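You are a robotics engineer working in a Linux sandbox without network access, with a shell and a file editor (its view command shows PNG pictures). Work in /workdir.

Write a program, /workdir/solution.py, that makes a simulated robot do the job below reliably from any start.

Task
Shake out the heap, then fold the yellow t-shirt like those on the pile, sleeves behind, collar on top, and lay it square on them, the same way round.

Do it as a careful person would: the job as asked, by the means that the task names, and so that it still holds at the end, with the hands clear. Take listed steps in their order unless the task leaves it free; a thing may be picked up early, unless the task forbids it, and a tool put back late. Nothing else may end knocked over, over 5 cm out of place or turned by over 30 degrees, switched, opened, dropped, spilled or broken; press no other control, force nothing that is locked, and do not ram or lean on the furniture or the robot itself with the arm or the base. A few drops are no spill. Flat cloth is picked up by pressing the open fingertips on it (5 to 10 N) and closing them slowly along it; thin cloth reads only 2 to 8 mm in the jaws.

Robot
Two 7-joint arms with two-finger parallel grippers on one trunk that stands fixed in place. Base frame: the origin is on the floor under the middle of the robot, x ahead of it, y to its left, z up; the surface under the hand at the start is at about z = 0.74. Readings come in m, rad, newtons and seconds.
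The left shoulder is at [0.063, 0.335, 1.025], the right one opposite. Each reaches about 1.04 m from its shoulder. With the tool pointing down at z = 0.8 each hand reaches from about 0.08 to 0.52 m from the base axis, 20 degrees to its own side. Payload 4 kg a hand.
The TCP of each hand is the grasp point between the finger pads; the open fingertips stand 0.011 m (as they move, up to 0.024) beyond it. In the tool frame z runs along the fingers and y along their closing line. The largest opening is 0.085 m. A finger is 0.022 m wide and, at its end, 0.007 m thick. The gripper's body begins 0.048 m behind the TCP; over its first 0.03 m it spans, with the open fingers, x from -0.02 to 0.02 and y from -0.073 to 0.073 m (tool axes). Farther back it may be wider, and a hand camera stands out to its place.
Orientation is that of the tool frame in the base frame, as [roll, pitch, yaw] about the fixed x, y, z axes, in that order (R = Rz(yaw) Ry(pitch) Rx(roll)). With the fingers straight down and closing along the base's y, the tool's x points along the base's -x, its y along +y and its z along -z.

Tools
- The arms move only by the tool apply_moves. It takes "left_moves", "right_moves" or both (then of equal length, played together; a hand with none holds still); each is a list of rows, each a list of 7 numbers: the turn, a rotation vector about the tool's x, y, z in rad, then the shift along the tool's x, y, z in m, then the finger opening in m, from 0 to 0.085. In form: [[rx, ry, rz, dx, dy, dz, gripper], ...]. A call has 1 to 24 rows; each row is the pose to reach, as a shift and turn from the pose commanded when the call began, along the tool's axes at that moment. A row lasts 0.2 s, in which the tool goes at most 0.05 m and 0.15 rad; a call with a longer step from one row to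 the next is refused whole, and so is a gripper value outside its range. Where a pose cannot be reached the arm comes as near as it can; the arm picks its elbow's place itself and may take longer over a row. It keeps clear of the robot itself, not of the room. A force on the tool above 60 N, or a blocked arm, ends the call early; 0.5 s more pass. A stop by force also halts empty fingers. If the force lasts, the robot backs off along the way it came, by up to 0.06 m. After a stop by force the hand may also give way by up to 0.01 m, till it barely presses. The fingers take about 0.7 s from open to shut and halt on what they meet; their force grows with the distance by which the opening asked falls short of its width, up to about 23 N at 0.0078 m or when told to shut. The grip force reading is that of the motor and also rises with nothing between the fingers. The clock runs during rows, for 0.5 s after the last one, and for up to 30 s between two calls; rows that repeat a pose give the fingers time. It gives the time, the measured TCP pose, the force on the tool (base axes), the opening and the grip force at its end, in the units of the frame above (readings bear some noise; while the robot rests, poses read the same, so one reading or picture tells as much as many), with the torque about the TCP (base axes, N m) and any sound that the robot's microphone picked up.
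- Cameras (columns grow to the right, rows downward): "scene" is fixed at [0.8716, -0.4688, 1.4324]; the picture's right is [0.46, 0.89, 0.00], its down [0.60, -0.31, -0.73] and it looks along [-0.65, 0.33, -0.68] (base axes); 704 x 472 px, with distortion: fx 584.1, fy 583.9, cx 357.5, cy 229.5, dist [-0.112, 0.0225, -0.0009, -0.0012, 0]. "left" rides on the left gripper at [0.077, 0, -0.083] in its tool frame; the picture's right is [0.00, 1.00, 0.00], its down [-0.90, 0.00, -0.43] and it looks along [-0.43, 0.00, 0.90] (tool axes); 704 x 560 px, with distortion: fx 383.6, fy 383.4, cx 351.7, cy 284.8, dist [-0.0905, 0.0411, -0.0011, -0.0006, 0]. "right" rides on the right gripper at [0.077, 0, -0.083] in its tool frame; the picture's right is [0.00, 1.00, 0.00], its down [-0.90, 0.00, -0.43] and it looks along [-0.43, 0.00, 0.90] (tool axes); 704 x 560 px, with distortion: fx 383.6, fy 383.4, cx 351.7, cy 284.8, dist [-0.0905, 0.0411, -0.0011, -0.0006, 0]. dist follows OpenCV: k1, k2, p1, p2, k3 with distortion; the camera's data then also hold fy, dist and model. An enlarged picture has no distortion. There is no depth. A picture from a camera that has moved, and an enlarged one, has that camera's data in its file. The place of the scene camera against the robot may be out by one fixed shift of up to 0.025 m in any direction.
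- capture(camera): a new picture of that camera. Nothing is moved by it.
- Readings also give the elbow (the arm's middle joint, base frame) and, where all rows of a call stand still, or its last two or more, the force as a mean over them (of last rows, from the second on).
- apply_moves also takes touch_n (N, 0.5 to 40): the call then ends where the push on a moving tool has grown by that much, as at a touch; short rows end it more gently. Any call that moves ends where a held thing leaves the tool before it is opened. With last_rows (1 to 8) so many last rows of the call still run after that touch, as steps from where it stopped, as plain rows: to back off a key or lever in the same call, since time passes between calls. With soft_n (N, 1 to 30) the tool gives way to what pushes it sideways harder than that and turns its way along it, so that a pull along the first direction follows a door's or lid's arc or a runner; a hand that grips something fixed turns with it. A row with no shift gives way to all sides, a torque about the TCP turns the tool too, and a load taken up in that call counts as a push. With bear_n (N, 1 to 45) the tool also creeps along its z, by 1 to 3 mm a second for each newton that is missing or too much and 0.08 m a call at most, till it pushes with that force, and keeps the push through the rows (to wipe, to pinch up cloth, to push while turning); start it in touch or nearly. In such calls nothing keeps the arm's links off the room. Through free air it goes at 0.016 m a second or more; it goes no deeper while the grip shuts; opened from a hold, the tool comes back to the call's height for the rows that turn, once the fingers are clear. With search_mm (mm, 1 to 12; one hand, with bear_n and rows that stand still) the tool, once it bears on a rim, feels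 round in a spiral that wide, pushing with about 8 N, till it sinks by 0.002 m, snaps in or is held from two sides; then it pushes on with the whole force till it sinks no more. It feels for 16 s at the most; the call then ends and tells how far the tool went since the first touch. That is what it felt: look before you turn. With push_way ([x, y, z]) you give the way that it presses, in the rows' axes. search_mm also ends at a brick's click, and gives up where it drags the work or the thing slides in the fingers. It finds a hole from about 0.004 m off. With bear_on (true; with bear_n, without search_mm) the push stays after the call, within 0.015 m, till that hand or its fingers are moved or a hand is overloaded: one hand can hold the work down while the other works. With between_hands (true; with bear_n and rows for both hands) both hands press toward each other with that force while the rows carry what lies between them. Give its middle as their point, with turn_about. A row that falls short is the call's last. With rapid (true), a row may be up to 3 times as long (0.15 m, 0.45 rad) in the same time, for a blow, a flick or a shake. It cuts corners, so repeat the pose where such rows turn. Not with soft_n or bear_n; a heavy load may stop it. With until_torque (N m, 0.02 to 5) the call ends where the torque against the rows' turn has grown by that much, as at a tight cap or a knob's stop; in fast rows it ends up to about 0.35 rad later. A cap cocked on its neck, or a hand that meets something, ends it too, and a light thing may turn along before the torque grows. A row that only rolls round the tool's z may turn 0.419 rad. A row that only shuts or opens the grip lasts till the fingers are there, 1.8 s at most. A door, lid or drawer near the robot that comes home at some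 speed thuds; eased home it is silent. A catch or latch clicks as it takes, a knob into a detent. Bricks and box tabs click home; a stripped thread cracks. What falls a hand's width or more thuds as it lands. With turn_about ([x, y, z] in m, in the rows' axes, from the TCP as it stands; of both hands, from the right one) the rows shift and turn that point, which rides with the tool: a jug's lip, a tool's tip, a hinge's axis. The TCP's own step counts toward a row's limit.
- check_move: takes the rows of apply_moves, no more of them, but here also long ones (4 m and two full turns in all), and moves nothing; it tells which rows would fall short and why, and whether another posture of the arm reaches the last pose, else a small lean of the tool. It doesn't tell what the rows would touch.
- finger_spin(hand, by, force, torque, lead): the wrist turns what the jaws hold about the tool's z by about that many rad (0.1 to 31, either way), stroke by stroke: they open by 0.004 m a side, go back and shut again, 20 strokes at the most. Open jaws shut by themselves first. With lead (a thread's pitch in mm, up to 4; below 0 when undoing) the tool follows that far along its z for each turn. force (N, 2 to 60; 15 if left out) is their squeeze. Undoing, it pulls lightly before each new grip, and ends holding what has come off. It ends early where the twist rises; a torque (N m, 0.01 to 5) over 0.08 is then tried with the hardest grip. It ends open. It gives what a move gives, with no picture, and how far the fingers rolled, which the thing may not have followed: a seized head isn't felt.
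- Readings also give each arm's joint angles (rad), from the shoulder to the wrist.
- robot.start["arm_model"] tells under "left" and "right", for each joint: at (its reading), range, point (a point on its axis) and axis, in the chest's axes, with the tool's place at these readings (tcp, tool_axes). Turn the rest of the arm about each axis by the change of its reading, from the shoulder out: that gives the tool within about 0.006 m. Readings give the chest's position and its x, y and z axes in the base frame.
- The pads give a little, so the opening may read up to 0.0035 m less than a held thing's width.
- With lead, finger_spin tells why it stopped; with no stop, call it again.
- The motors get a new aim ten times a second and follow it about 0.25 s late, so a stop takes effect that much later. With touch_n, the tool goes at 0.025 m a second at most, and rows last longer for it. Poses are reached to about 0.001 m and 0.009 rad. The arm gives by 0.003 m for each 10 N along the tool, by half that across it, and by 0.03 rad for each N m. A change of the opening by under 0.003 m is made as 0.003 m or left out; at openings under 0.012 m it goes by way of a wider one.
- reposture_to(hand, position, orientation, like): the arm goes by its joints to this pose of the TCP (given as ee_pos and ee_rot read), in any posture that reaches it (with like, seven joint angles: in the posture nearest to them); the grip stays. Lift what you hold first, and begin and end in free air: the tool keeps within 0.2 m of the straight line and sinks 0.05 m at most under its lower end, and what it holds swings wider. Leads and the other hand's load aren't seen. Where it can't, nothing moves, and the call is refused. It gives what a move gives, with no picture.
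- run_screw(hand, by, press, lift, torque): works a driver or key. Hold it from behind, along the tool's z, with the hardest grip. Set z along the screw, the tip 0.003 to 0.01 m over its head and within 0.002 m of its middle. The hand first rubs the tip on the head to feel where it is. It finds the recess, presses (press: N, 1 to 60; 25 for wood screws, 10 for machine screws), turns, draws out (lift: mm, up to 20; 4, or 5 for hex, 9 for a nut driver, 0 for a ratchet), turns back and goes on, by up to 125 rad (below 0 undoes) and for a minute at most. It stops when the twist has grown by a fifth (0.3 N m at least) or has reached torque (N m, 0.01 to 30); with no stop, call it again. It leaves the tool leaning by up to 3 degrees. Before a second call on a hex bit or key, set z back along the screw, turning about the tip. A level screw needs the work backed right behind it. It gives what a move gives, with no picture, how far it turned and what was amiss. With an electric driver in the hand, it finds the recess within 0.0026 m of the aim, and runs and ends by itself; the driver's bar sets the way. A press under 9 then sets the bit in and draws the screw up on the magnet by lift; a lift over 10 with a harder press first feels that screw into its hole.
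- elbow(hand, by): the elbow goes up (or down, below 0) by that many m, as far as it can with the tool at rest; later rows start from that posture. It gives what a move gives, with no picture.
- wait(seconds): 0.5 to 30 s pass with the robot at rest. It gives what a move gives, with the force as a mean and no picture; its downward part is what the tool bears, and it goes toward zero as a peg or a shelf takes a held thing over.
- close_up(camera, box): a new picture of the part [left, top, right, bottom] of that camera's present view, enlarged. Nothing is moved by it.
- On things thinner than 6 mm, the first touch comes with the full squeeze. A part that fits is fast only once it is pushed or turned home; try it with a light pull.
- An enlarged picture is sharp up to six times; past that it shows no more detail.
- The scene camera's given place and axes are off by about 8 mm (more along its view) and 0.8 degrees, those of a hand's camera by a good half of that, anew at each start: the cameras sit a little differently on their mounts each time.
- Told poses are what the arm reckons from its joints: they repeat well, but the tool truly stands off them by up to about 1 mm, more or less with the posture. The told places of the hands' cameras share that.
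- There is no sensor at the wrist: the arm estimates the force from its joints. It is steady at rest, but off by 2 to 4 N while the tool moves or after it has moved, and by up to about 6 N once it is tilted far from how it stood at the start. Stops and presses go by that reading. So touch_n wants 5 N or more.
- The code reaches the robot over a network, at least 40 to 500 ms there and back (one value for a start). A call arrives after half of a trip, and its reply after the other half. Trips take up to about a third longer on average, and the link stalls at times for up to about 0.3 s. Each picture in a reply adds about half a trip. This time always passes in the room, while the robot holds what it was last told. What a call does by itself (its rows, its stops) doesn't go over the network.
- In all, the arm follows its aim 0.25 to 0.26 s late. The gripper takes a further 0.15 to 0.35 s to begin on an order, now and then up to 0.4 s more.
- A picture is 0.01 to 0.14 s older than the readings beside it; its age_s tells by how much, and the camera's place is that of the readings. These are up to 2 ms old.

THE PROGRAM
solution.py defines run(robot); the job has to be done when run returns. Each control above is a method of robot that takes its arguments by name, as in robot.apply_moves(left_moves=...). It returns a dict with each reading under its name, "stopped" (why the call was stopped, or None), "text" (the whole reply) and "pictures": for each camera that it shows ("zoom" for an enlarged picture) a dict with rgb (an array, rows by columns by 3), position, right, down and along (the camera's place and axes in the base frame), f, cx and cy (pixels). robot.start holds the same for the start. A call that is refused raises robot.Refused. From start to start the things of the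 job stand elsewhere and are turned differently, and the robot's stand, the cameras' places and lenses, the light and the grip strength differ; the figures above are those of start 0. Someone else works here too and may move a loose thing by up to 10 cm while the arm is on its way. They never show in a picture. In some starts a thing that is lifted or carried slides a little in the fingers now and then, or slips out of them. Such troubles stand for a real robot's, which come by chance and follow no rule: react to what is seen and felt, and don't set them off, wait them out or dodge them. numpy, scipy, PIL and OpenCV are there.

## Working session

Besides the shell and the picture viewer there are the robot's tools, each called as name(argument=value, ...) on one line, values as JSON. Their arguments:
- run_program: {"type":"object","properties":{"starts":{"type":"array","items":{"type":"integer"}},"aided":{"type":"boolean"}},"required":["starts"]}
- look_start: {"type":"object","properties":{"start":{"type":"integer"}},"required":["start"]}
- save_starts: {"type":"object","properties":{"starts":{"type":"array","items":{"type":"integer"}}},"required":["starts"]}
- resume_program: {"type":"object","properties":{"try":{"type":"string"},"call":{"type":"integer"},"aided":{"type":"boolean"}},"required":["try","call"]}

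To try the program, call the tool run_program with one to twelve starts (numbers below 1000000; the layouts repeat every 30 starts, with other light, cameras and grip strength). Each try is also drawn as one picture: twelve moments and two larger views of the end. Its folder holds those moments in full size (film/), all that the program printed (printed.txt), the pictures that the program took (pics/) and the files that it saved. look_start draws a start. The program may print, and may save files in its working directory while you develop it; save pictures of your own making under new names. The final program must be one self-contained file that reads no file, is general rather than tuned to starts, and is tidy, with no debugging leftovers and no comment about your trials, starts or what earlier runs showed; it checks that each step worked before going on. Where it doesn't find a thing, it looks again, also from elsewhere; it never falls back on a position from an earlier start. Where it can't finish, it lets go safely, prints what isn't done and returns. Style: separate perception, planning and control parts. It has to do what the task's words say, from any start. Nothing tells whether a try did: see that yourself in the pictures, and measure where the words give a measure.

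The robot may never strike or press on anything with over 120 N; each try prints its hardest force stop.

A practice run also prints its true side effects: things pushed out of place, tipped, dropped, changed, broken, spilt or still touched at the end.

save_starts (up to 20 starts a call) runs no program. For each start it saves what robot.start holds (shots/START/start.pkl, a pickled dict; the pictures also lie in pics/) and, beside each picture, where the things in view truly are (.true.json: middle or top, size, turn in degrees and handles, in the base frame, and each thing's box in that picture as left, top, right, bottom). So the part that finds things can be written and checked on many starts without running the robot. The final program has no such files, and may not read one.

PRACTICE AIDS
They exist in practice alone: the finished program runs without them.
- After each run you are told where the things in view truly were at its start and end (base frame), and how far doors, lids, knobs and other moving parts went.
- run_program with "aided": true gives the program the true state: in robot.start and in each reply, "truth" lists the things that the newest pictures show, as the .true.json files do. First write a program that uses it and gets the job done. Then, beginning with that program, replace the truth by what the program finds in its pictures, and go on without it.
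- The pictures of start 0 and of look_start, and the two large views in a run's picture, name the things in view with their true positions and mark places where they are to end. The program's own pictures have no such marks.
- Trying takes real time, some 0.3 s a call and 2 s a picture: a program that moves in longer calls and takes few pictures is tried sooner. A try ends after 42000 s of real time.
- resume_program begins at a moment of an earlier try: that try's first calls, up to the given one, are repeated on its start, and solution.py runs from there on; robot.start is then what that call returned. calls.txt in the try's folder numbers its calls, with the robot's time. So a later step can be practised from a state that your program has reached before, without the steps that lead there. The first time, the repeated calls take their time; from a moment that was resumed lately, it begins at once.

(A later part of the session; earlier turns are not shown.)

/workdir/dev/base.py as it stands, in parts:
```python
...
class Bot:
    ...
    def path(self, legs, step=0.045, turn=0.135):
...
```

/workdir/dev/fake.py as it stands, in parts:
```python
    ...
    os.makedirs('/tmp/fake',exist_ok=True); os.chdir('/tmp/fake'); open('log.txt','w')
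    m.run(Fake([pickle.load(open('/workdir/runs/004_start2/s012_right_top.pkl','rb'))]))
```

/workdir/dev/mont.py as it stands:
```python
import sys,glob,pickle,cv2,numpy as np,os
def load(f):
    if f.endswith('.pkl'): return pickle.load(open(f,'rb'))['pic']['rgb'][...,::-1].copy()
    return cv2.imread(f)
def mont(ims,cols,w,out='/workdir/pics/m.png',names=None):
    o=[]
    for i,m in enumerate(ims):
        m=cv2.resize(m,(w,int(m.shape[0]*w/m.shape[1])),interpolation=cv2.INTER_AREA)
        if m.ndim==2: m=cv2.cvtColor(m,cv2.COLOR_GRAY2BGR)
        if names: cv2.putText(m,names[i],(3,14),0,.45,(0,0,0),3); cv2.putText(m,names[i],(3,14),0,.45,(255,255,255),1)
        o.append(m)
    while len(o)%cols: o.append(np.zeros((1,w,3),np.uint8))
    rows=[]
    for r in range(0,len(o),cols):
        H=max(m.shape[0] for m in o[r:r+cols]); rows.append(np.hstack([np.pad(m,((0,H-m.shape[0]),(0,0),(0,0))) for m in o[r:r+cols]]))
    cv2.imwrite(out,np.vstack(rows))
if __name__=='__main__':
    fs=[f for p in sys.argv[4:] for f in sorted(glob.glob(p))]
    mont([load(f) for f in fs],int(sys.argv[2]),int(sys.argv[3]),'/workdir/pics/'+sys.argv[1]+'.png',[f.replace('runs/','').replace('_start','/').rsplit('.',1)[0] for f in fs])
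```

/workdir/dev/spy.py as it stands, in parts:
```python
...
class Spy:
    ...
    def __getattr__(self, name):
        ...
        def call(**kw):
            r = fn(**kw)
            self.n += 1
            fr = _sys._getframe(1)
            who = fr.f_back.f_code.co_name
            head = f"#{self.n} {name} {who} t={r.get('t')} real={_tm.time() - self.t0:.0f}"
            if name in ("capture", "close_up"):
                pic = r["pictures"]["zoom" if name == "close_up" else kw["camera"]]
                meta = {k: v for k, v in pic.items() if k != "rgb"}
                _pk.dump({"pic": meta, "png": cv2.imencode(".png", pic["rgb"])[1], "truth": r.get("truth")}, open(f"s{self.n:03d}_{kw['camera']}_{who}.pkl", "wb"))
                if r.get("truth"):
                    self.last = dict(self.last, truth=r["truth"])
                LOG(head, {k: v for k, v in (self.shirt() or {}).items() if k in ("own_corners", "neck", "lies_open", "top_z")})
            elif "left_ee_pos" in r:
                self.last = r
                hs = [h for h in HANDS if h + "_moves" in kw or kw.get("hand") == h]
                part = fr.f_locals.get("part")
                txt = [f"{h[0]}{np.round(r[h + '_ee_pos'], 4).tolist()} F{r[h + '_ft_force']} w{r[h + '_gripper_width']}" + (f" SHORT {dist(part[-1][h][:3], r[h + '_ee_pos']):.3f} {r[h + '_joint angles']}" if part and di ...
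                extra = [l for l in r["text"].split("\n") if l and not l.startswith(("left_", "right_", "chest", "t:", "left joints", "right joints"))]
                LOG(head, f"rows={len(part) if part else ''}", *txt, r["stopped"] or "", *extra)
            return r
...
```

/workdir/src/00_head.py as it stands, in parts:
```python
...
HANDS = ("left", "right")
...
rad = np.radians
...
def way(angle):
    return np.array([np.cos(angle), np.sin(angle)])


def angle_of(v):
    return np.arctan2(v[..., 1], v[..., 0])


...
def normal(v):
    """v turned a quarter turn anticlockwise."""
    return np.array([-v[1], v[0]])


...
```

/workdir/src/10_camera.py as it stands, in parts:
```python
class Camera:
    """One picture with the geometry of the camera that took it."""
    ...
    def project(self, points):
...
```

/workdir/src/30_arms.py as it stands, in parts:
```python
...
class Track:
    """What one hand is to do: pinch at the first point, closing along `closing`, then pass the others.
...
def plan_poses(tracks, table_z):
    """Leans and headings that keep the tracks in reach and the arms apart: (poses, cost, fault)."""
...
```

run_program(starts=[0,1,2,3,4,5,7,9,10,12,13,16], aided=true)

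```text
start 0: the program ran to its end; ended at 114 s after 45 calls; force stops 0; side effects: none; picture: runs/005_start0/film.png
truly, at the start (base frame, m): yellow t-shirt middle [0.49, -0.274, 0.768], its own corners (two of the hem, then the upper outer ends) [[0.552, -0.294, 0.742], [0.526, -0.206, 0.742], [0.497, -0.178, 0.741], [0.532, -0.358, 0.741]], the middle of its top edge [0.391, -0.25, 0.742], 20% lying open; folded blue t-shirt middle [0.473, -0.551, 0.771], turned -68.0 degrees; folded red t-shirt middle [0.483, -0.553, 0.75], turned -70.0 degrees
truly, at the end (base frame, m): yellow t-shirt middle [0.465, -0.099, 0.751], its own corners (two of the hem, then the upper outer ends) [[0.598, -0.287, 0.75], [0.454, -0.327, 0.75], [0.562, 0.007, 0.751], [0.555, 0.06, 0.759]], the middle of its top edge [0.385, 0.04, 0.779], 48% lying open

start 1: the program ran to its end; ended at 127 s after 45 calls; force stops 0; side effects: none; picture: runs/005_start1/film.png
truly, at the start (base frame, m): yellow t-shirt middle [0.471, -0.276, 0.768], its own corners (two of the hem, then the upper outer ends) [[0.419, -0.316, 0.742], [0.506, -0.344, 0.742], [0.546, -0.336, 0.741], [0.378, -0.263, 0.741]], the middle of its top edge [0.547, -0.208, 0.742], 20% lying open; folded blue t-shirt middle [0.503, -0.609, 0.771], turned -88.0 degrees
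truly, at the end (base frame, m): yellow t-shirt middle [0.492, -0.114, 0.747], its own corners (two of the hem, then the upper outer ends) [[0.685, -0.287, 0.743], [0.689, 0.036, 0.752], [0.401, 0.071, 0.758], [0.404, -0.336, 0.741]], the middle of its top edge [0.495, -0.103, 0.749], 67% lying open

start 2: the program ran to its end; ended at 137 s after 46 calls; force stops 0; side effects: none; picture: runs/005_start2/film.png
truly, at the start (base frame, m): yellow t-shirt middle [0.485, -0.261, 0.768], its own corners (two of the hem, then the upper outer ends) [[0.51, -0.2, 0.742], [0.42, -0.219, 0.742], [0.39, -0.246, 0.741], [0.572, -0.226, 0.741]], the middle of its top edge [0.453, -0.357, 0.742], 20% lying open; folded blue t-shirt middle [0.528, -0.525, 0.771], turned -96.0 degrees; folded red t-shirt middle [0.535, -0.536, 0.75], turned -98.0 degrees
truly, at the end (base frame, m): yellow t-shirt middle [0.485, -0.122, 0.747], its own corners (two of the hem, then the upper outer ends) [[0.684, -0.291, 0.742], [0.706, 0.019, 0.752], [0.362, 0.108, 0.751], [0.367, -0.357, 0.753]], the middle of its top edge [0.447, -0.12, 0.746], 76% lying open

start 3: the program ran to its end; ended at 109 s after 39 calls; force stops 0; side effects: none; picture: runs/005_start3/film.png
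truly, at the start (base frame, m): yellow t-shirt middle [0.49, -0.274, 0.768], its own corners (two of the hem, then the upper outer ends) [[0.554, -0.289, 0.742], [0.522, -0.203, 0.742], [0.49, -0.177, 0.741], [0.537, -0.354, 0.741]], the middle of its top edge [0.39, -0.256, 0.742], 20% lying open; folded blue t-shirt middle [0.503, -0.588, 0.771], turned -101.0 degrees; folded red t-shirt middle [0.509, -0.599, 0.75], turned -103.0 degrees
truly, at the end (base frame, m): yellow t-shirt middle [0.507, -0.111, 0.748], its own corners (two of the hem, then the upper outer ends) [[0.695, 0.063, 0.75], [0.711, -0.251, 0.744], [0.408, -0.354, 0.747], [0.409, 0.113, 0.747]], the middle of its top edge [0.51, -0.112, 0.746], 71% lying open

start 4: the program ran to its end; ended at 138 s after 54 calls; force stops 0; side effects: none; picture: runs/005_start4/film.png
truly, at the start (base frame, m): yellow t-shirt middle [0.469, -0.268, 0.768], its own corners (two of the hem, then the upper outer ends) [[0.404, -0.261, 0.742], [0.448, -0.342, 0.742], [0.483, -0.363, 0.741], [0.411, -0.195, 0.741]], the middle of its top edge [0.571, -0.271, 0.742], 20% lying open; folded blue t-shirt middle [0.505, -0.546, 0.771], turned -104.0 degrees; folded red t-shirt middle [0.511, -0.555, 0.75], turned -106.0 degrees
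truly, at the end (base frame, m): yellow t-shirt middle [0.496, -0.125, 0.746], its own corners (two of the hem, then the upper outer ends) [[0.707, 0.018, 0.742], [0.707, -0.289, 0.75], [0.41, -0.344, 0.762], [0.397, 0.08, 0.741]], the middle of its top edge [0.444, -0.119, 0.746], 79% lying open

start 5: the program ran to its end; ended at 143 s after 54 calls; force stops 0; side effects: none; picture: runs/005_start5/film.png
truly, at the start (base frame, m): yellow t-shirt middle [0.478, -0.259, 0.768], its own corners (two of the hem, then the upper outer ends) [[0.458, -0.197, 0.742], [0.401, -0.269, 0.742], [0.396, -0.309, 0.741], [0.522, -0.177, 0.741]], the middle of its top edge [0.515, -0.354, 0.742], 20% lying open; folded blue t-shirt middle [0.498, -0.59, 0.771], turned -80.0 degrees; folded red t-shirt middle [0.509, -0.587, 0.75], turned -82.0 degrees
truly, at the end (base frame, m): yellow t-shirt middle [0.468, -0.13, 0.755], its own corners (two of the hem, then the upper outer ends) [[0.578, -0.108, 0.758], [0.569, 0.028, 0.742], [0.504, -0.044, 0.741], [0.413, -0.313, 0.742]], the middle of its top edge [0.444, -0.168, 0.742], 45% lying open

start 7: the program ran to its end; ended at 121 s after 46 calls; force stops 0; side effects: none; picture: runs/005_start7/film.png
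truly, at the start (base frame, m): yellow t-shirt middle [0.469, -0.283, 0.767], its own corners (two of the hem, then the upper outer ends) [[0.466, -0.293, 0.741], [0.506, -0.251, 0.741], [0.535, -0.222, 0.742], [0.405, -0.348, 0.741]], the middle of its top edge [0.574, -0.263, 0.743], 24% lying open; folded blue t-shirt middle [0.498, -0.611, 0.771], turned -62.0 degrees; folded red t-shirt middle [0.507, -0.615, 0.75], turned -63.0 degrees
truly, at the end (base frame, m): yellow t-shirt middle [0.507, -0.131, 0.745], its own corners (two of the hem, then the upper outer ends) [[0.707, -0.296, 0.745], [0.722, -0.011, 0.742], [0.438, 0.079, 0.742], [0.394, -0.342, 0.746]], the middle of its top edge [0.344, -0.106, 0.762], 87% lying open

start 9: the program ran to its end; ended at 128 s after 49 calls; force stops 0; side effects: none; picture: runs/005_start9/film.png
truly, at the start (base frame, m): yellow t-shirt middle [0.494, -0.261, 0.767], its own corners (two of the hem, then the upper outer ends) [[0.5, -0.252, 0.741], [0.449, -0.281, 0.741], [0.413, -0.299, 0.742], [0.575, -0.218, 0.741]], the middle of its top edge [0.388, -0.248, 0.743], 24% lying open; folded blue t-shirt middle [0.533, -0.588, 0.771], turned -113.0 degrees; folded red t-shirt middle [0.537, -0.592, 0.75], turned -115.0 degrees
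truly, at the end (base frame, m): yellow t-shirt middle [0.485, -0.122, 0.747], its own corners (two of the hem, then the upper outer ends) [[0.716, 0.007, 0.742], [0.662, -0.3, 0.742], [0.352, -0.334, 0.755], [0.39, 0.105, 0.744]], the middle of its top edge [0.44, -0.117, 0.761], 76% lying open

start 10: the program ran to its end; ended at 155 s after 46 calls; force stops 0; side effects: none; picture: runs/005_start10/film.png
truly, at the start (base frame, m): yellow t-shirt middle [0.477, -0.287, 0.767], its own corners (two of the hem, then the upper outer ends) [[0.48, -0.297, 0.741], [0.493, -0.24, 0.741], [0.503, -0.201, 0.742], [0.455, -0.376, 0.741]], the middle of its top edge [0.558, -0.216, 0.743], 24% lying open; folded blue t-shirt middle [0.453, -0.568, 0.771], turned -76.0 degrees; folded red t-shirt middle [0.464, -0.565, 0.75], turned -78.0 degrees
truly, at the end (base frame, m): yellow t-shirt middle [0.468, -0.119, 0.745], its own corners (two of the hem, then the upper outer ends) [[0.675, -0.282, 0.745], [0.668, 0.03, 0.753], [0.372, 0.108, 0.757], [0.377, -0.355, 0.749]], the middle of its top edge [0.44, -0.121, 0.746], 75% lying open

start 12: the program ran to its end; ended at 121 s after 45 calls; force stops 0; side effects: none; picture: runs/005_start12/film.png
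truly, at the start (base frame, m): yellow t-shirt middle [0.496, -0.264, 0.767], its own corners (two of the hem, then the upper outer ends) [[0.503, -0.256, 0.741], [0.448, -0.275, 0.741], [0.409, -0.287, 0.742], [0.583, -0.236, 0.741]], the middle of its top edge [0.393, -0.232, 0.743], 24% lying open; folded blue t-shirt middle [0.502, -0.545, 0.771], turned -99.0 degrees; folded red t-shirt middle [0.508, -0.558, 0.75], turned -100.0 degrees
truly, at the end (base frame, m): yellow t-shirt middle [0.449, -0.123, 0.756], its own corners (two of the hem, then the upper outer ends) [[0.408, -0.332, 0.759], [0.417, -0.331, 0.745], [0.478, -0.17, 0.777], [0.428, -0.108, 0.782]], the middle of its top edge [0.412, 0.075, 0.773], 31% lying open

start 13: the program ran to its end; ended at 137 s after 45 calls; force stops 0; side effects: none; picture: runs/005_start13/film.png
truly, at the start (base frame, m): yellow t-shirt middle [0.463, -0.274, 0.767], its own corners (two of the hem, then the upper outer ends) [[0.455, -0.281, 0.741], [0.513, -0.27, 0.741], [0.552, -0.264, 0.742], [0.373, -0.289, 0.741]], the middle of its top edge [0.56, -0.32, 0.743], 24% lying open; folded blue t-shirt middle [0.536, -0.548, 0.771], turned -95.0 degrees; folded red t-shirt middle [0.543, -0.559, 0.75], turned -97.0 degrees
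truly, at the end (base frame, m): yellow t-shirt middle [0.445, -0.141, 0.755], its own corners (two of the hem, then the upper outer ends) [[0.381, 0.078, 0.775], [0.592, -0.058, 0.752], [0.392, -0.35, 0.746], [0.511, -0.188, 0.751]], the middle of its top edge [0.495, -0.283, 0.742], 36% lying open

start 16: the program ran to its end; ended at 139 s after 49 calls; force stops 0; side effects: none; picture: runs/005_start16/film.png
truly, at the start (base frame, m): yellow t-shirt middle [0.487, -0.255, 0.767], its own corners (two of the hem, then the upper outer ends) [[0.487, -0.244, 0.741], [0.46, -0.296, 0.741], [0.441, -0.331, 0.742], [0.53, -0.174, 0.741]], the middle of its top edge [0.391, -0.303, 0.743], 24% lying open; folded blue t-shirt middle [0.475, -0.53, 0.771], turned -86.0 degrees; folded red t-shirt middle [0.486, -0.533, 0.75], turned -88.0 degrees
truly, at the end (base frame, m): yellow t-shirt middle [0.469, -0.116, 0.745], its own corners (two of the hem, then the upper outer ends) [[0.68, 0.045, 0.742], [0.666, -0.257, 0.742], [0.389, -0.346, 0.761], [0.376, 0.12, 0.756]], the middle of its top edge [0.439, -0.117, 0.746], 76% lying open
```

```bash
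cd /workdir; cat > dev/lib.py <<'E'
import sys,glob,pickle,os,re
sys.path.insert(0,'/workdir/dev')
from mont import mont
for _f in sorted(glob.glob('/workdir/src/*.py')): exec(compile(open(_f).read(),_f,'exec'))
def loadp(f):
    d=pickle.load(open(f,'rb'))
    if 'png' in d: d['pic']['rgb']=cv2.imdecode(d['png'],1)
    d['shirt']=next((t for t in d.get('truth') or [] if 'yellow' in t['name']),None)
    return d
def runs(n): return sorted(glob.glob(f'/workdir/runs/{n}_*'),key=lambda s:int(re.findall(r'\d+',s)[-1]))
def nm(f): return f.replace('/workdir/runs/','').replace('_start','/').split('_')[0]
def ortho(cam,z=.744,x0=.27,x1=.92,y0=-.45,y1=.2,res=.001):
    X,Y=np.meshgrid(np.arange(x0,x1,res),np.arange(y0,y1,res),indexing='ij')
    uv=cam.project(np.dstack([X,Y,np.full_like(X,z)])).astype(np.float32)
    return cv2.remap(cam.rgb,uv,None,cv2.INTER_LINEAR)[...,::-1].copy(),(lambda p:np.int32(np.round((np.asarray(p)[...,1::-1]-[y0,x0])/res)))
def marked(f,**k):
    d=loadp(f); o,px=ortho(Camera(d['pic']),**k)
    if d['shirt']:
        for p,c in zip(d['shirt']['own_corners']+[d['shirt']['neck']],[(0,0,255),(0,0,255),(255,0,0),(255,0,0),(0,160,0)]): cv2.circle(o,px(p),6,c,-1)
    return o
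E
python3 - <<'E'
import sys; sys.path.insert(0,'/workdir/dev')
from lib import *
R=runs('005')
for part,out in ((R[:6],'m'),(R[6:],'m2')):
    ims=[];names=[]
    cols=[sorted(glob.glob(r+'/s*right*.pkl'))[3::2] for r in part]
    for k in range(5):
        for c in cols:
            if k<len(c): ims.append(marked(c[k])); names.append(nm(c[k]))
            else: ims.append(np.zeros((10,650,3),np.uint8)); names.append('')
    mont(ims,6,320,f'/workdir/pics/{out}.png',names)
E
for i in 0 1 2 3 4 5 7 9 10 12 13 16; do echo $i $(grep -e variant -e felt -e pinched -e length runs/005_start$i/log.txt | sed 's/pinched//; s/length/L/;s/felt//') $(tail -1 runs/005_start$i/log.txt | grep -o 'real=[0-9]*'); done; grep -h SHORT runs/005*/log.txt | cut -c1-330 | head; grep apply runs/005_start7/log.txt | cut -c1-190 | tail -24
```

```text
0 variant 0 False 0.0 1.5708 0.13 left 0.7399 -0.1 right 0.7404 0.1 [0.0075] L 0.3932 [0.0061] L 0.3362 [0.0087] L 0.364 [0.0072, 0.0075] real=1417
1 variant 1 False 0.002 1.5708 0.17 left 0.7396 2.7 right 0.7403 0.9 [0.0032] L 0.3036 [0.002] L 0.4354 [0.0049] L 0.4197 [0.0076, 0.0043] real=1494
2 variant 2 False -0.001 1.5708 0.21 left 0.7399 1.4 right 0.7396 2.1 [0.007] L 0.3858 [0.0033] L 0.4547 [0.007, 0.0059] [0.0033, 0.007] real=1470
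3 variant 3 True 0 1.5708 0.13 left 0.7398 0.2 right 0.74 1.1 [0.0033] L 0.3393 [0.0072] L 0.4479 [0.0075, 0.0027] real=1189
4 variant 4 False 0.0 0.0 0.17 left 0.7402 -0.2 right 0.7392 0.2 [0.0027] L 0.4046 [0.0046] L 0.4199 [0.0034] L 0.4035 [0.0034, 0.0042] [0.0027, 0.003] real=1444
5 variant 5 False 0.002 0.0 0.21 left 0.7393 1.1 right 0.7399 2.9 [0.0044] L 0.3703 [0.0032] L 0.3767 [0.0036] L 0.4321 [0.0024, 0.008] [0.0024, 0.0036] real=1497
7 variant 6 False -0.001 0.0 0.13 left 0.7395 -0.1 right 0.7395 3.3 [0.0068] L 0.4057 [0.0036] L 0.4542 [0.0032, 0.006] [0.0032, 0.0036] real=1346
9 variant 7 True 0 0.0 0.17 left 0.7399 2.4 right 0.7398 1.1 [0.0044] L 0.2452 [0.0024] L 0.4743 [0.0028, 0.0028] [0.0028, 0.0044] real=1454
10 variant 8 False 0.0 1.5708 0.21 left 0.74 2.5 right 0.7399 -0.3 [0.006] L 0.3894 [0.0031] L 0.4653 [0.0036, 0.0024] [0.0031, 0.0055] real=1553
12 variant 9 False 0.002 1.5708 0.13 left 0.74 1.8 right 0.7403 2.0 [0.0053] L 0.2474 [0.0077] L 0.3742 [0.0027] L 0.4195 [0.0065, 0.0027] real=1398
13 variant 10 False -0.001 1.5708 0.17 left 0.7401 1.7 right 0.74 1.7 [0.004] L 0.3922 [0.0036] L 0.4183 [0.0032] L 0.4329 [0.0076, 0.0068] real=1281
16 variant 11 True 0 1.5708 0.21 left 0.7403 1.6 right 0.7403 -1.4 [0.0076] L 0.2918 [0.0069] L 0.4607 [0.0056, 0.0043] [0.0076, 0.0064] real=1528
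#4 apply_moves feel t=7.8 real=7 rows=11 l[0.5008, 0.0596, 0.7639] F[-1.3, -0.3, -0.1] w0.0 SHORT 0.020 [0.66, 0.829, 0.185, 1.599, -0.202, 0.731, 0.314] stopped in row 8 (left hand): the force on the tool changed by as much as was asked; the commanded pose now lies on the row's line, as far along as the tool got stopped in row 
#8 apply_moves feel t=14.7 real=12 rows=10 r[0.6996, -0.2007, 0.7644] F[0.4, -0.4, 2.4] w0.0 SHORT 0.020 [0.236, 1.093, 0.098, 0.955, -0.099, 1.1, -0.141] stopped in row 8 (right hand): the force on the tool changed by as much as was asked; the commanded pose now lies on the row's line, as far along as the tool got stopped in ro
#4 apply_moves feel t=9.8 real=8 rows=10 l[0.5004, 0.0597, 0.7636] F[-1.6, 0.1, 2.1] w0.0 SHORT 0.020 [0.759, 0.845, 0.351, 1.606, -0.387, 0.759, 0.464] stopped in row 7 (left hand): the force on the tool changed by as much as was asked; the commanded pose now lies on the row's line, as far along as the tool got stopped in row 7
#8 apply_moves feel t=16.9 real=14 rows=10 r[0.7001, -0.2005, 0.7643] F[0.1, -1.3, 0.5] w0.0 SHORT 0.020 [0.232, 1.091, 0.087, 0.96, -0.086, 1.091, -0.159] stopped in row 8 (right hand): the force on the tool changed by as much as was asked; the commanded pose now lies on the row's line, as far along as the tool got stopped in r
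#39 apply_moves spread t=116.9 real=1379 rows=16 l[0.7333, 0.0795, 1.0936] F[0.7, -2.4, 2.0] w0.0068 SHORT 0.009 [0.312, 0.799, -0.161, 0.572, 0.138, 1.408, 1.197] r[0.7342, -0.3351, 1.1002] F[0.3, -0.3, -0.4] w0.004 
#4 apply_moves feel t=10.2 real=9 rows=10 l[0.4996, 0.0597, 0.764] F[-0.2, 1.2, 3.8] w0.0 SHORT 0.020 [0.857, 0.871, 0.515, 1.611, -0.548, 0.806, 0.595] stopped in row 8 (left hand): the force on the tool changed by as much as was asked; the commanded pose now lies on the row's line, as far along as the tool got stopped in row 8
#8 apply_moves feel t=20.2 real=17 rows=10 r[0.6998, -0.1999, 0.7639] F[0.0, -0.7, 0.0] w0.0 SHORT 0.020 [0.164, 1.1, -0.084, 0.949, 0.079, 1.098, -0.237] stopped in row 8 (right hand): the force on the tool changed by as much as was asked; the commanded pose now lies on the row's line, as far along as the tool got stopped in ro
#4 apply_moves feel t=8.3 real=8 rows=11 l[0.5005, 0.0596, 0.764] F[0.2, 1.5, 1.9] w0.0 SHORT 0.020 [0.845, 0.866, 0.492, 1.614, -0.529, 0.792, 0.578] stopped in row 8 (left hand): the force on the tool changed by as much as was asked; the commanded pose now lies on the row's line, as far along as the tool got stopped in row 8 (
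#8 apply_moves feel t=15.8 real=15 rows=10 r[0.6999, -0.1999, 0.7643] F[-1.3, -2.2, 0.7] w0.0 SHORT 0.020 [0.199, 1.091, 0.002, 0.96, -0.002, 1.087, -0.195] stopped in row 8 (right hand): the force on the tool changed by as much as was asked; the commanded pose now lies on the row's line, as far along as the tool got stopped in 
#23 apply_moves trail t=61.5 real=714 rows=16 r[0.8394, -0.2586, 1.3055] F[-1.0, -0.9, -1.7] w0.0044 SHORT 0.009 [0.192, 0.593, 0.264, 0.625, -0.192, 0.979, -0.192] 
#13 apply_moves pinch t=23.7 real=24 rows=5 r[0.3998, -0.3752, 0.9034] F[-2.1, 1.2, 0.5] w0.0404 
#14 apply_moves pinch t=32.2 real=206 rows=10 r[0.4024, -0.375, 0.7677] F[-0.2, 2.2, 7.0] w0.0068 
#15 apply_moves trail t=38.3 real=319 rows=17 r[0.8395, -0.2631, 1.3099] F[0.4, -1.6, -0.7] w0.004 
#16 apply_moves trail t=42.9 real=397 rows=19 r[0.3867, 0.0167, 0.781] F[0.0, 0.8, 2.1] w0.004 
#17 apply_moves release t=45.0 real=417 rows=4 r[0.3869, 0.0168, 0.872] F[-0.4, -0.6, 0.7] w0.0352 
#18 apply_moves look t=46.9 real=418 rows=5 l[0.3997, 0.2996, 1.0205] F[-0.5, 0.5, 0.8] w0.0852 r[0.4489, -0.1293, 1.2994] F[-0.5, 0.5, 0.7] w0.0852 
#21 apply_moves pinch t=50.0 real=422 rows=5 r[0.7108, -0.1976, 0.9064] F[-0.9, 1.0, 1.1] w0.04 
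#22 apply_moves pinch t=55.5 real=512 rows=10 r[0.7089, -0.1963, 0.7683] F[0.1, 1.4, 7.3] w0.0036 
#23 apply_moves trail t=60.4 real=606 rows=15 r[0.8429, -0.2626, 1.3098] F[-0.1, -3.0, -0.8] w0.0032 
#24 apply_moves trail t=65.3 real=696 rows=20 r[0.3865, 0.0191, 0.7817] F[-0.9, 0.2, 1.0] w0.0032 
#25 apply_moves release t=67.3 real=733 rows=4 r[0.3878, 0.0184, 0.8718] F[0.0, -1.0, -1.1] w0.0352 
#26 apply_moves look t=69.3 real=736 rows=5 l[0.4005, 0.2998, 1.0196] F[0.8, -0.9, 1.0] w0.0852 r[0.4492, -0.1308, 1.2987] F[1.3, 0.0, 1.7] w0.0848 
#29 apply_moves pinch t=74.5 real=743 rows=5 l[0.3621, 0.0243, 0.9012] F[0.7, 0.3, 0.0] w0.0404 r[0.7466, -0.219, 0.9032] F[0.5, 0.6, 0.1] w0.04 
#30 apply_moves pinch t=83.6 real=926 rows=10 l[0.3615, 0.0242, 0.7665] F[1.0, -0.9, 2.0] w0.0032 r[0.7446, -0.2175, 0.7671] F[-1.5, 1.9, 5.1] w0.006 
#31 apply_moves spread t=88.0 real=990 rows=16 l[0.7322, 0.0973, 1.1023] F[0.5, -1.2, 0.3] w0.0032 r[0.7326, -0.3536, 1.1026] F[0.5, 2.2, 1.1] w0.0056 
#33 apply_moves spread t=92.5 real=1044 rows=13 l[0.398, 0.0958, 0.7757] F[0.4, -2.9, 1.1] w0.0032 r[0.4013, -0.3538, 0.7752] F[-0.1, 1.8, 1.2] w0.0056 
#34 apply_moves release t=94.6 real=1059 rows=4 l[0.3978, 0.0952, 0.8651] F[-0.3, -1.6, 0.4] w0.0352 r[0.4008, -0.3545, 0.8651] F[0.3, 1.7, -0.9] w0.0356 
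#35 apply_moves look t=97.0 real=1061 rows=5 l[0.4007, 0.3003, 1.0205] F[-1.5, -0.9, -0.1] w0.0852 r[0.4501, -0.1296, 1.3] F[1.0, -1.5, 1.0] w0.0852 
#38 apply_moves pinch t=101.8 real=1068 rows=4 l[0.4962, 0.0526, 0.9016] F[0.2, -0.3, 0.9] w0.0396 r[0.6371, -0.1515, 0.9038] F[-0.3, -1.2, 0.9] w0.0404 
#39 apply_moves pinch t=106.5 real=1130 rows=10 l[0.4964, 0.052, 0.7671] F[1.4, -3.1, 1.6] w0.0032 r[0.6348, -0.153, 0.7664] F[-0.9, 0.0, 4.0] w0.0036 
#40 apply_moves spread t=111.4 real=1225 rows=15 l[0.7846, 0.0046, 1.1776] F[-1.2, -0.7, -0.6] w0.0032 r[0.7856, -0.2423, 1.1785] F[1.9, -0.6, 0.5] w0.0036 
#42 apply_moves spread t=115.7 real=1304 rows=16 l[0.3764, 0.0017, 0.7775] F[-0.3, -1.6, 1.0] w0.0032 r[0.38, -0.2396, 0.7765] F[0.3, 0.8, 2.3] w0.0036 
#43 apply_moves release t=118.0 real=1334 rows=4 l[0.3763, 0.0023, 0.8672] F[-1.5, 0.5, -1.5] w0.0352 r[0.3803, -0.2408, 0.8661] F[0.7, 1.2, 0.0] w0.0356 
#44 apply_moves look t=120.6 real=1344 rows=6 l[0.3995, 0.2994, 1.0217] F[-0.9, -0.8, -1.2] w0.0852 r[0.4511, -0.1302, 1.2999] F[0.1, -0.4, 0.6] w0.0852 
```

View /workdir/pics/m.png

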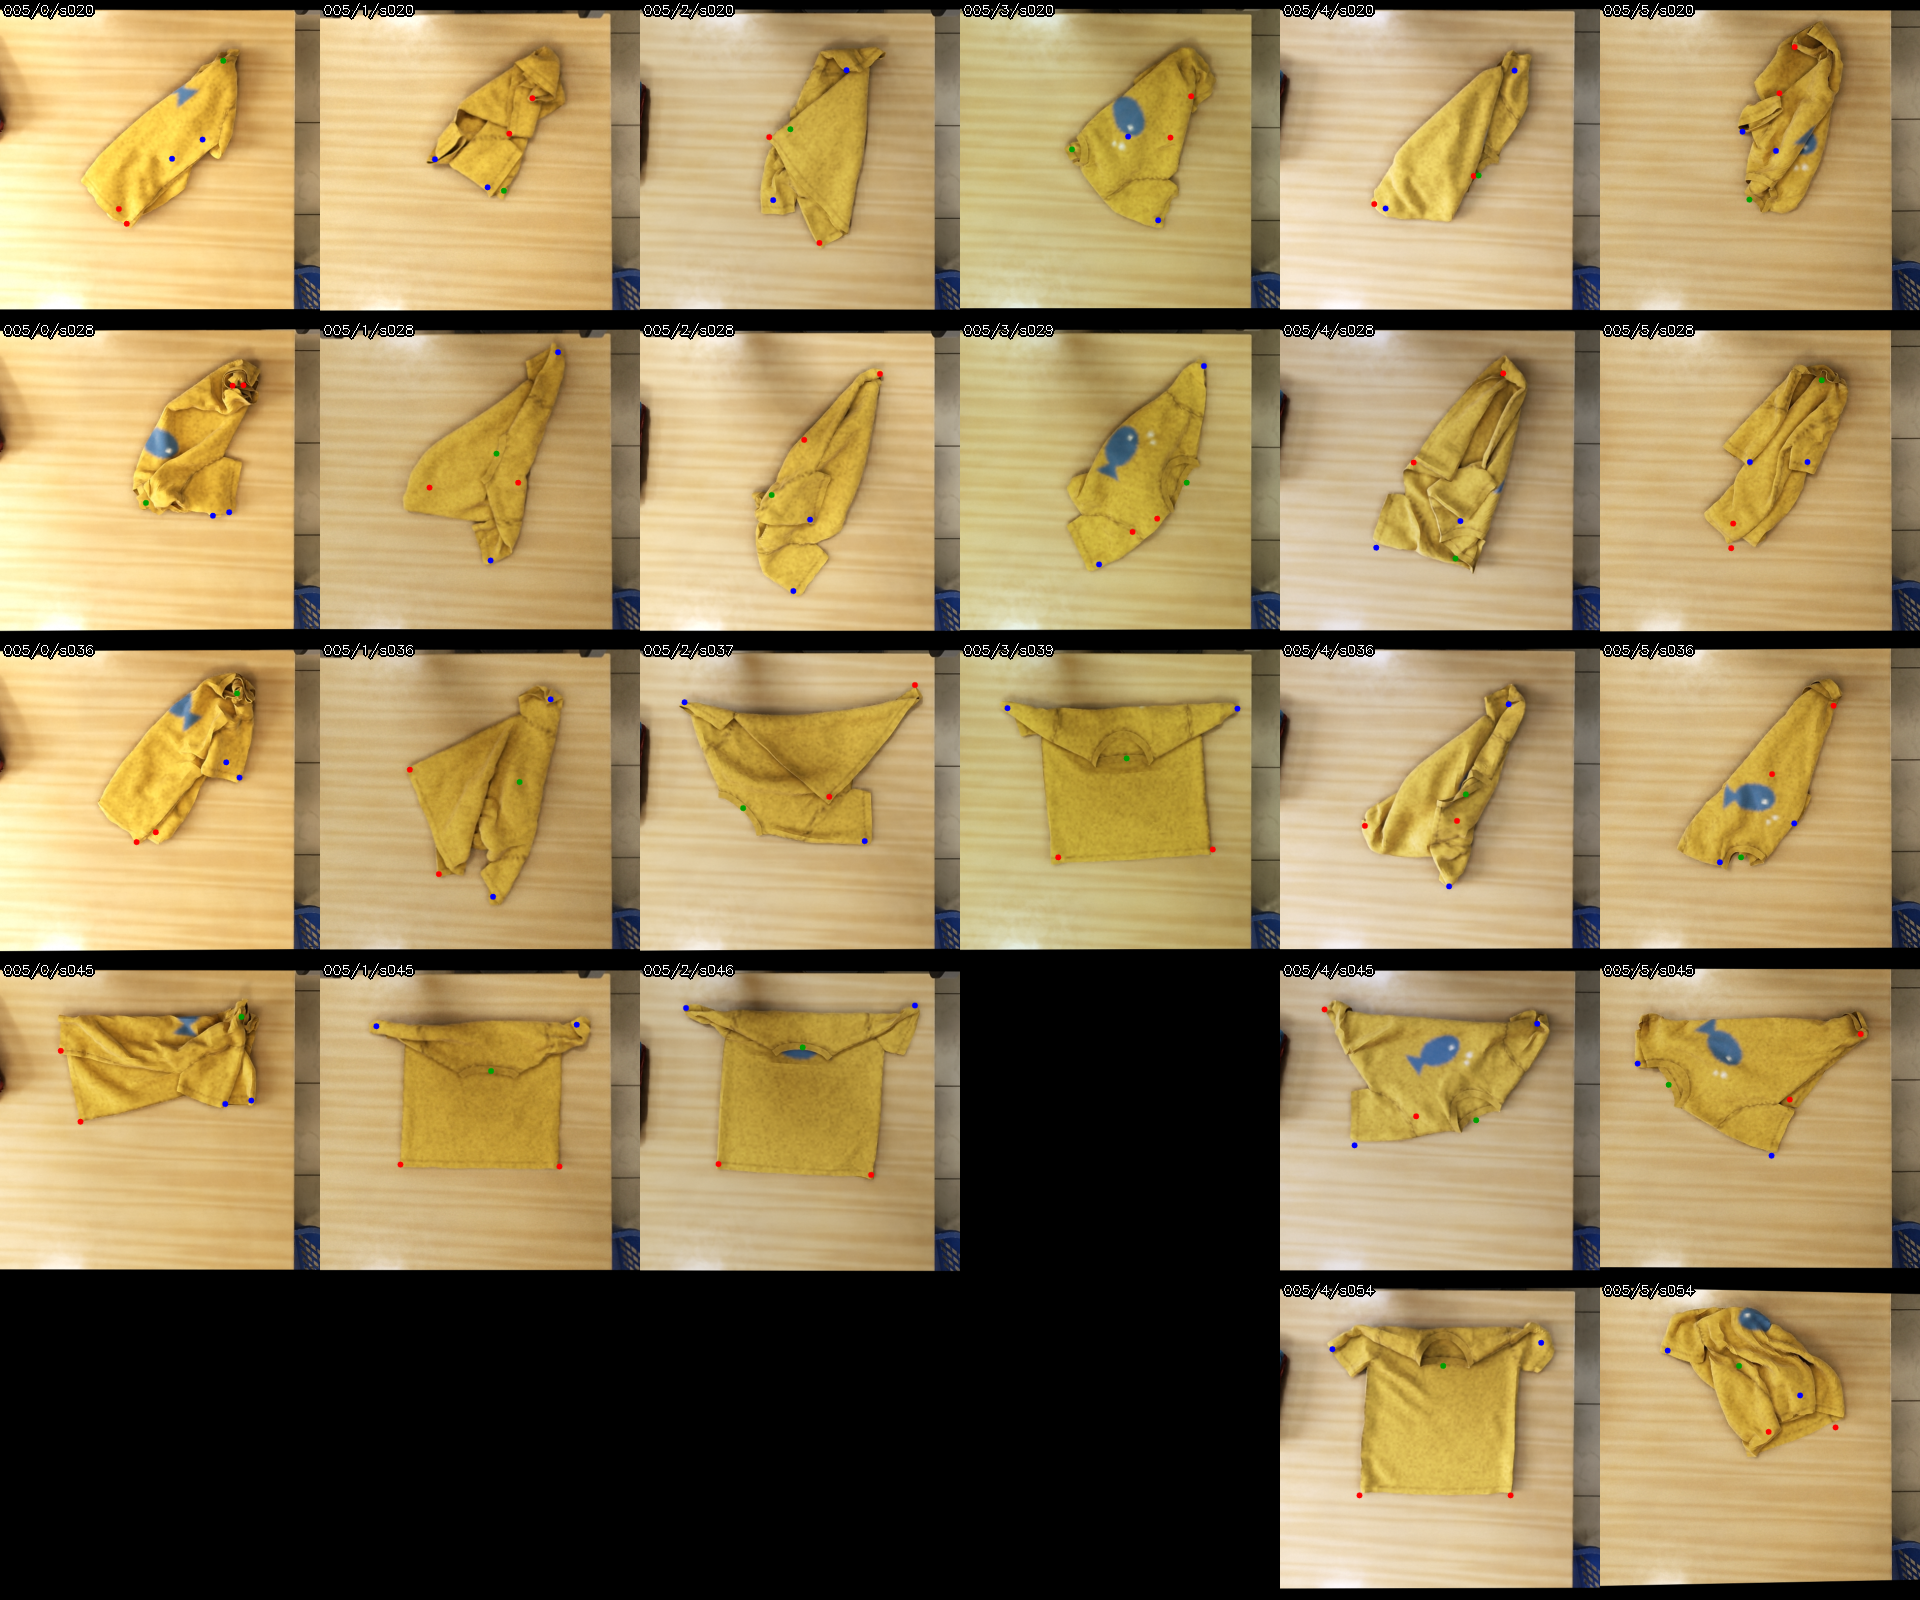

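View /workdir/pics/m2.png

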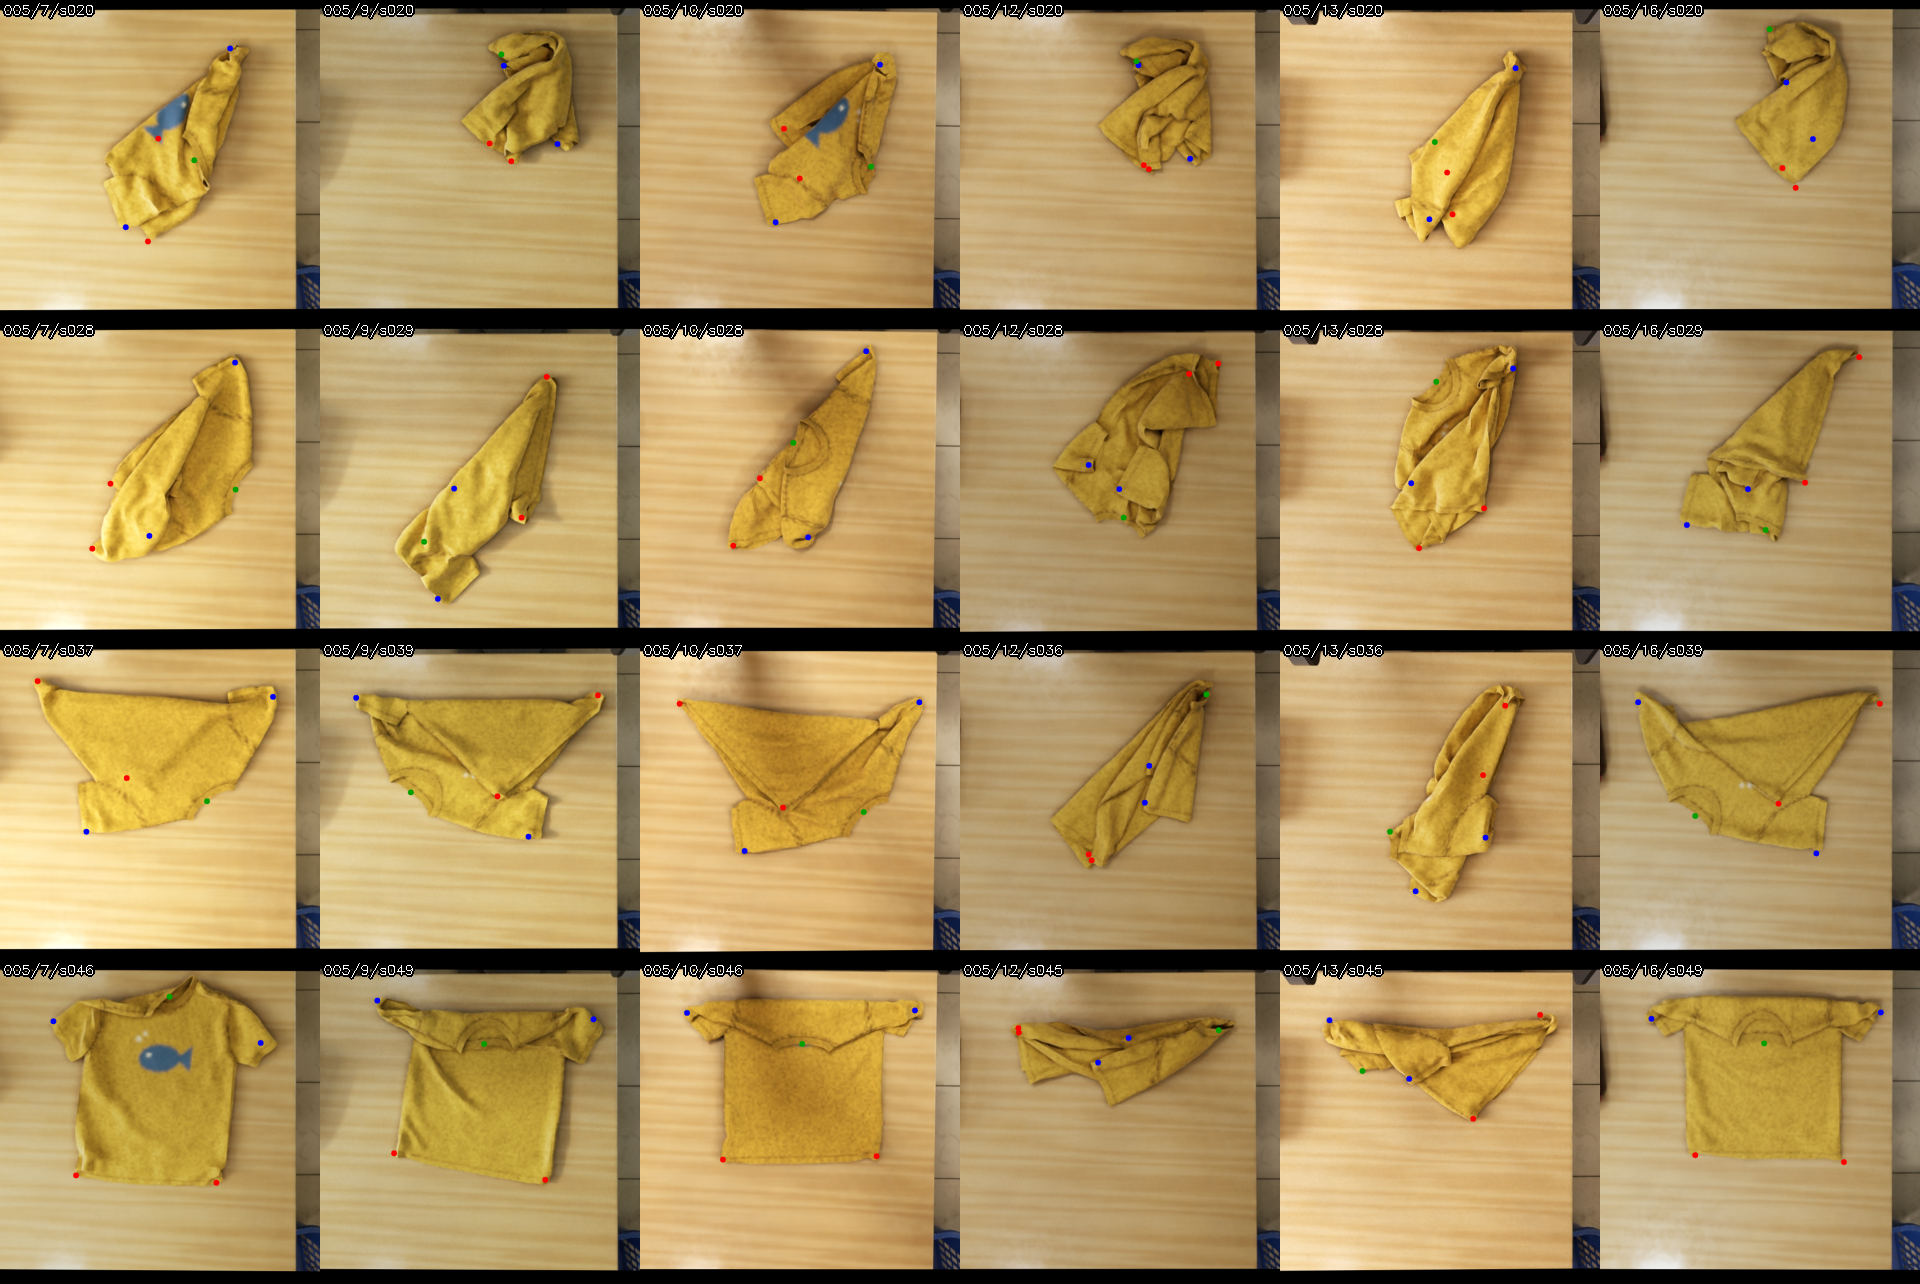

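```bash
cd /workdir; python3 - <<'E'
import sys; sys.path.insert(0,'/workdir/dev')
from lib import *
K=np.array([[.16,0],[-.16,0],[.26,.34],[-.26,.34],[.06,.41],[-.06,.41],[.24,.24],[-.24,.24]])
def best(specs):
    r=[]
    for o in ((0,1),(1,0)):
        Q,c,f=plan_poses({h:specs[i] for h,i in zip(HANDS,o)},.74); r.append((c,f))
    return min(r)
for ang in range(0,360,20):
    v=-way(rad(ang)); u=normal(v)
    P=K[:,:1]*u+K[:,1:]*v
    hands=P[:2]
    o=np.array([max(.31-P[:,0].min(),.34-hands[:,0].min()),min(.13-P[:,1].max(),.10-hands[:,1].max())])
    w=lambda a,b:o+a*u+b*v
    lay=best([Track([[.5,s*.15*np.sign(u[1]+1e-6),0],[*w(s*.145,.43),.44],[*w(s*.145,.2),.1],[*w(s*.145,0),.01]],0,slack=3) for s in(1,-1)])
    out=[lay]
    for s in (1,-1):
        out.append(best([Track([[*w(s*a,b),0],[*w(s*.09,b),(a-.09)*.8],[*w(s*(.18-a),b),.015]],angle_of(u),slack=rad(20)) for a,b in((.24,.3),(.145,.02))]))
    out.append(best([Track([[*w(s*.075,.37),0],[*w(s*.075,.18),.17],[*w(s*.075,-.01),.015]],angle_of(v)) for s in(1,-1)]))
    out.append(best([Track([[*w(s*.07,.02),0],[*w(s*.07,.18),.14],[*w(s*.07,.33),.015]],angle_of(v)) for s in(1,-1)]))
    print(ang,o.round(2),'ymin',round((P[:,1]+o[1]).min(),2),' | '.join(f'{c:.2f},{f:.2f}' for c,f in out))
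E
```

```text
0 [ 0.72 -0.13] ymin -0.39 0.00,0.00 | 0.12,0.00 | 0.04,0.00 | 0.02,0.00 | 0.03,0.00
20 [ 0.72 -0.05] ymin -0.41 0.00,0.00 | 0.25,0.00 | 0.00,0.00 | 0.03,0.00 | 0.01,0.00
40 [ 0.74 -0.02] ymin -0.44 0.04,0.00 | 0.39,0.00 | 0.00,0.00 | 0.07,0.00 | 0.20,0.00
60 [0.71 0.02] ymin -0.4 0.10,0.00 | 0.43,0.00 | 0.00,0.00 | 0.09,0.00 | 0.28,0.01
80 [0.63 0.07] ymin -0.34 0.16,0.00 | 0.16,0.00 | 0.00,0.00 | 0.08,0.00 | 0.18,0.00
100 [0.51 0.07] ymin -0.34 0.33,0.00 | 0.12,0.00 | 0.02,0.00 | 0.14,0.00 | 0.15,0.00
120 [0.48 0.02] ymin -0.4 0.54,0.00 | 0.18,0.00 | 0.00,0.00 | 0.64,0.00 | 0.23,0.01
140 [ 0.44 -0.02] ymin -0.44 0.54,0.00 | 0.15,0.00 | 0.00,0.00 | 0.82,0.00 | 0.10,0.00
160 [ 0.39 -0.05] ymin -0.41 0.38,0.00 | 0.11,0.00 | 0.00,0.00 | 0.35,0.00 | 0.03,0.00
180 [ 0.34 -0.13] ymin -0.39 0.27,0.00 | 0.03,0.00 | 0.02,0.00 | 0.04,0.00 | 0.01,0.00
200 [ 0.39 -0.23] ymin -0.38 0.33,0.00 | 0.05,0.00 | 0.22,0.00 | 0.10,0.00 | 0.03,0.00
220 [ 0.44 -0.29] ymin -0.41 0.26,0.00 | 0.04,0.00 | 0.52,0.00 | 0.22,0.00 | 0.06,0.00
240 [ 0.48 -0.29] ymin -0.37 0.21,0.00 | 0.01,0.00 | 0.46,0.00 | 0.23,0.00 | 0.06,0.00
260 [ 0.51 -0.28] ymin -0.31 0.15,0.00 | 0.00,0.00 | 0.20,0.00 | 0.12,0.00 | 0.04,0.00
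280 [ 0.63 -0.28] ymin -0.31 0.19,0.00 | 0.00,0.00 | 0.11,0.00 | 0.17,0.00 | 0.13,0.00
300 [ 0.71 -0.29] ymin -0.37 0.22,0.01 | 0.00,0.00 | 0.09,0.00 | 0.25,0.00 | 0.56,0.00
320 [ 0.74 -0.29] ymin -0.41 0.16,0.00 | 0.00,0.00 | 0.05,0.00 | 0.21,0.00 | 0.94,0.00
340 [ 0.72 -0.23] ymin -0.38 0.05,0.00 | 0.02,0.00 | 0.01,0.00 | 0.08,0.00 | 0.27,0.00
```

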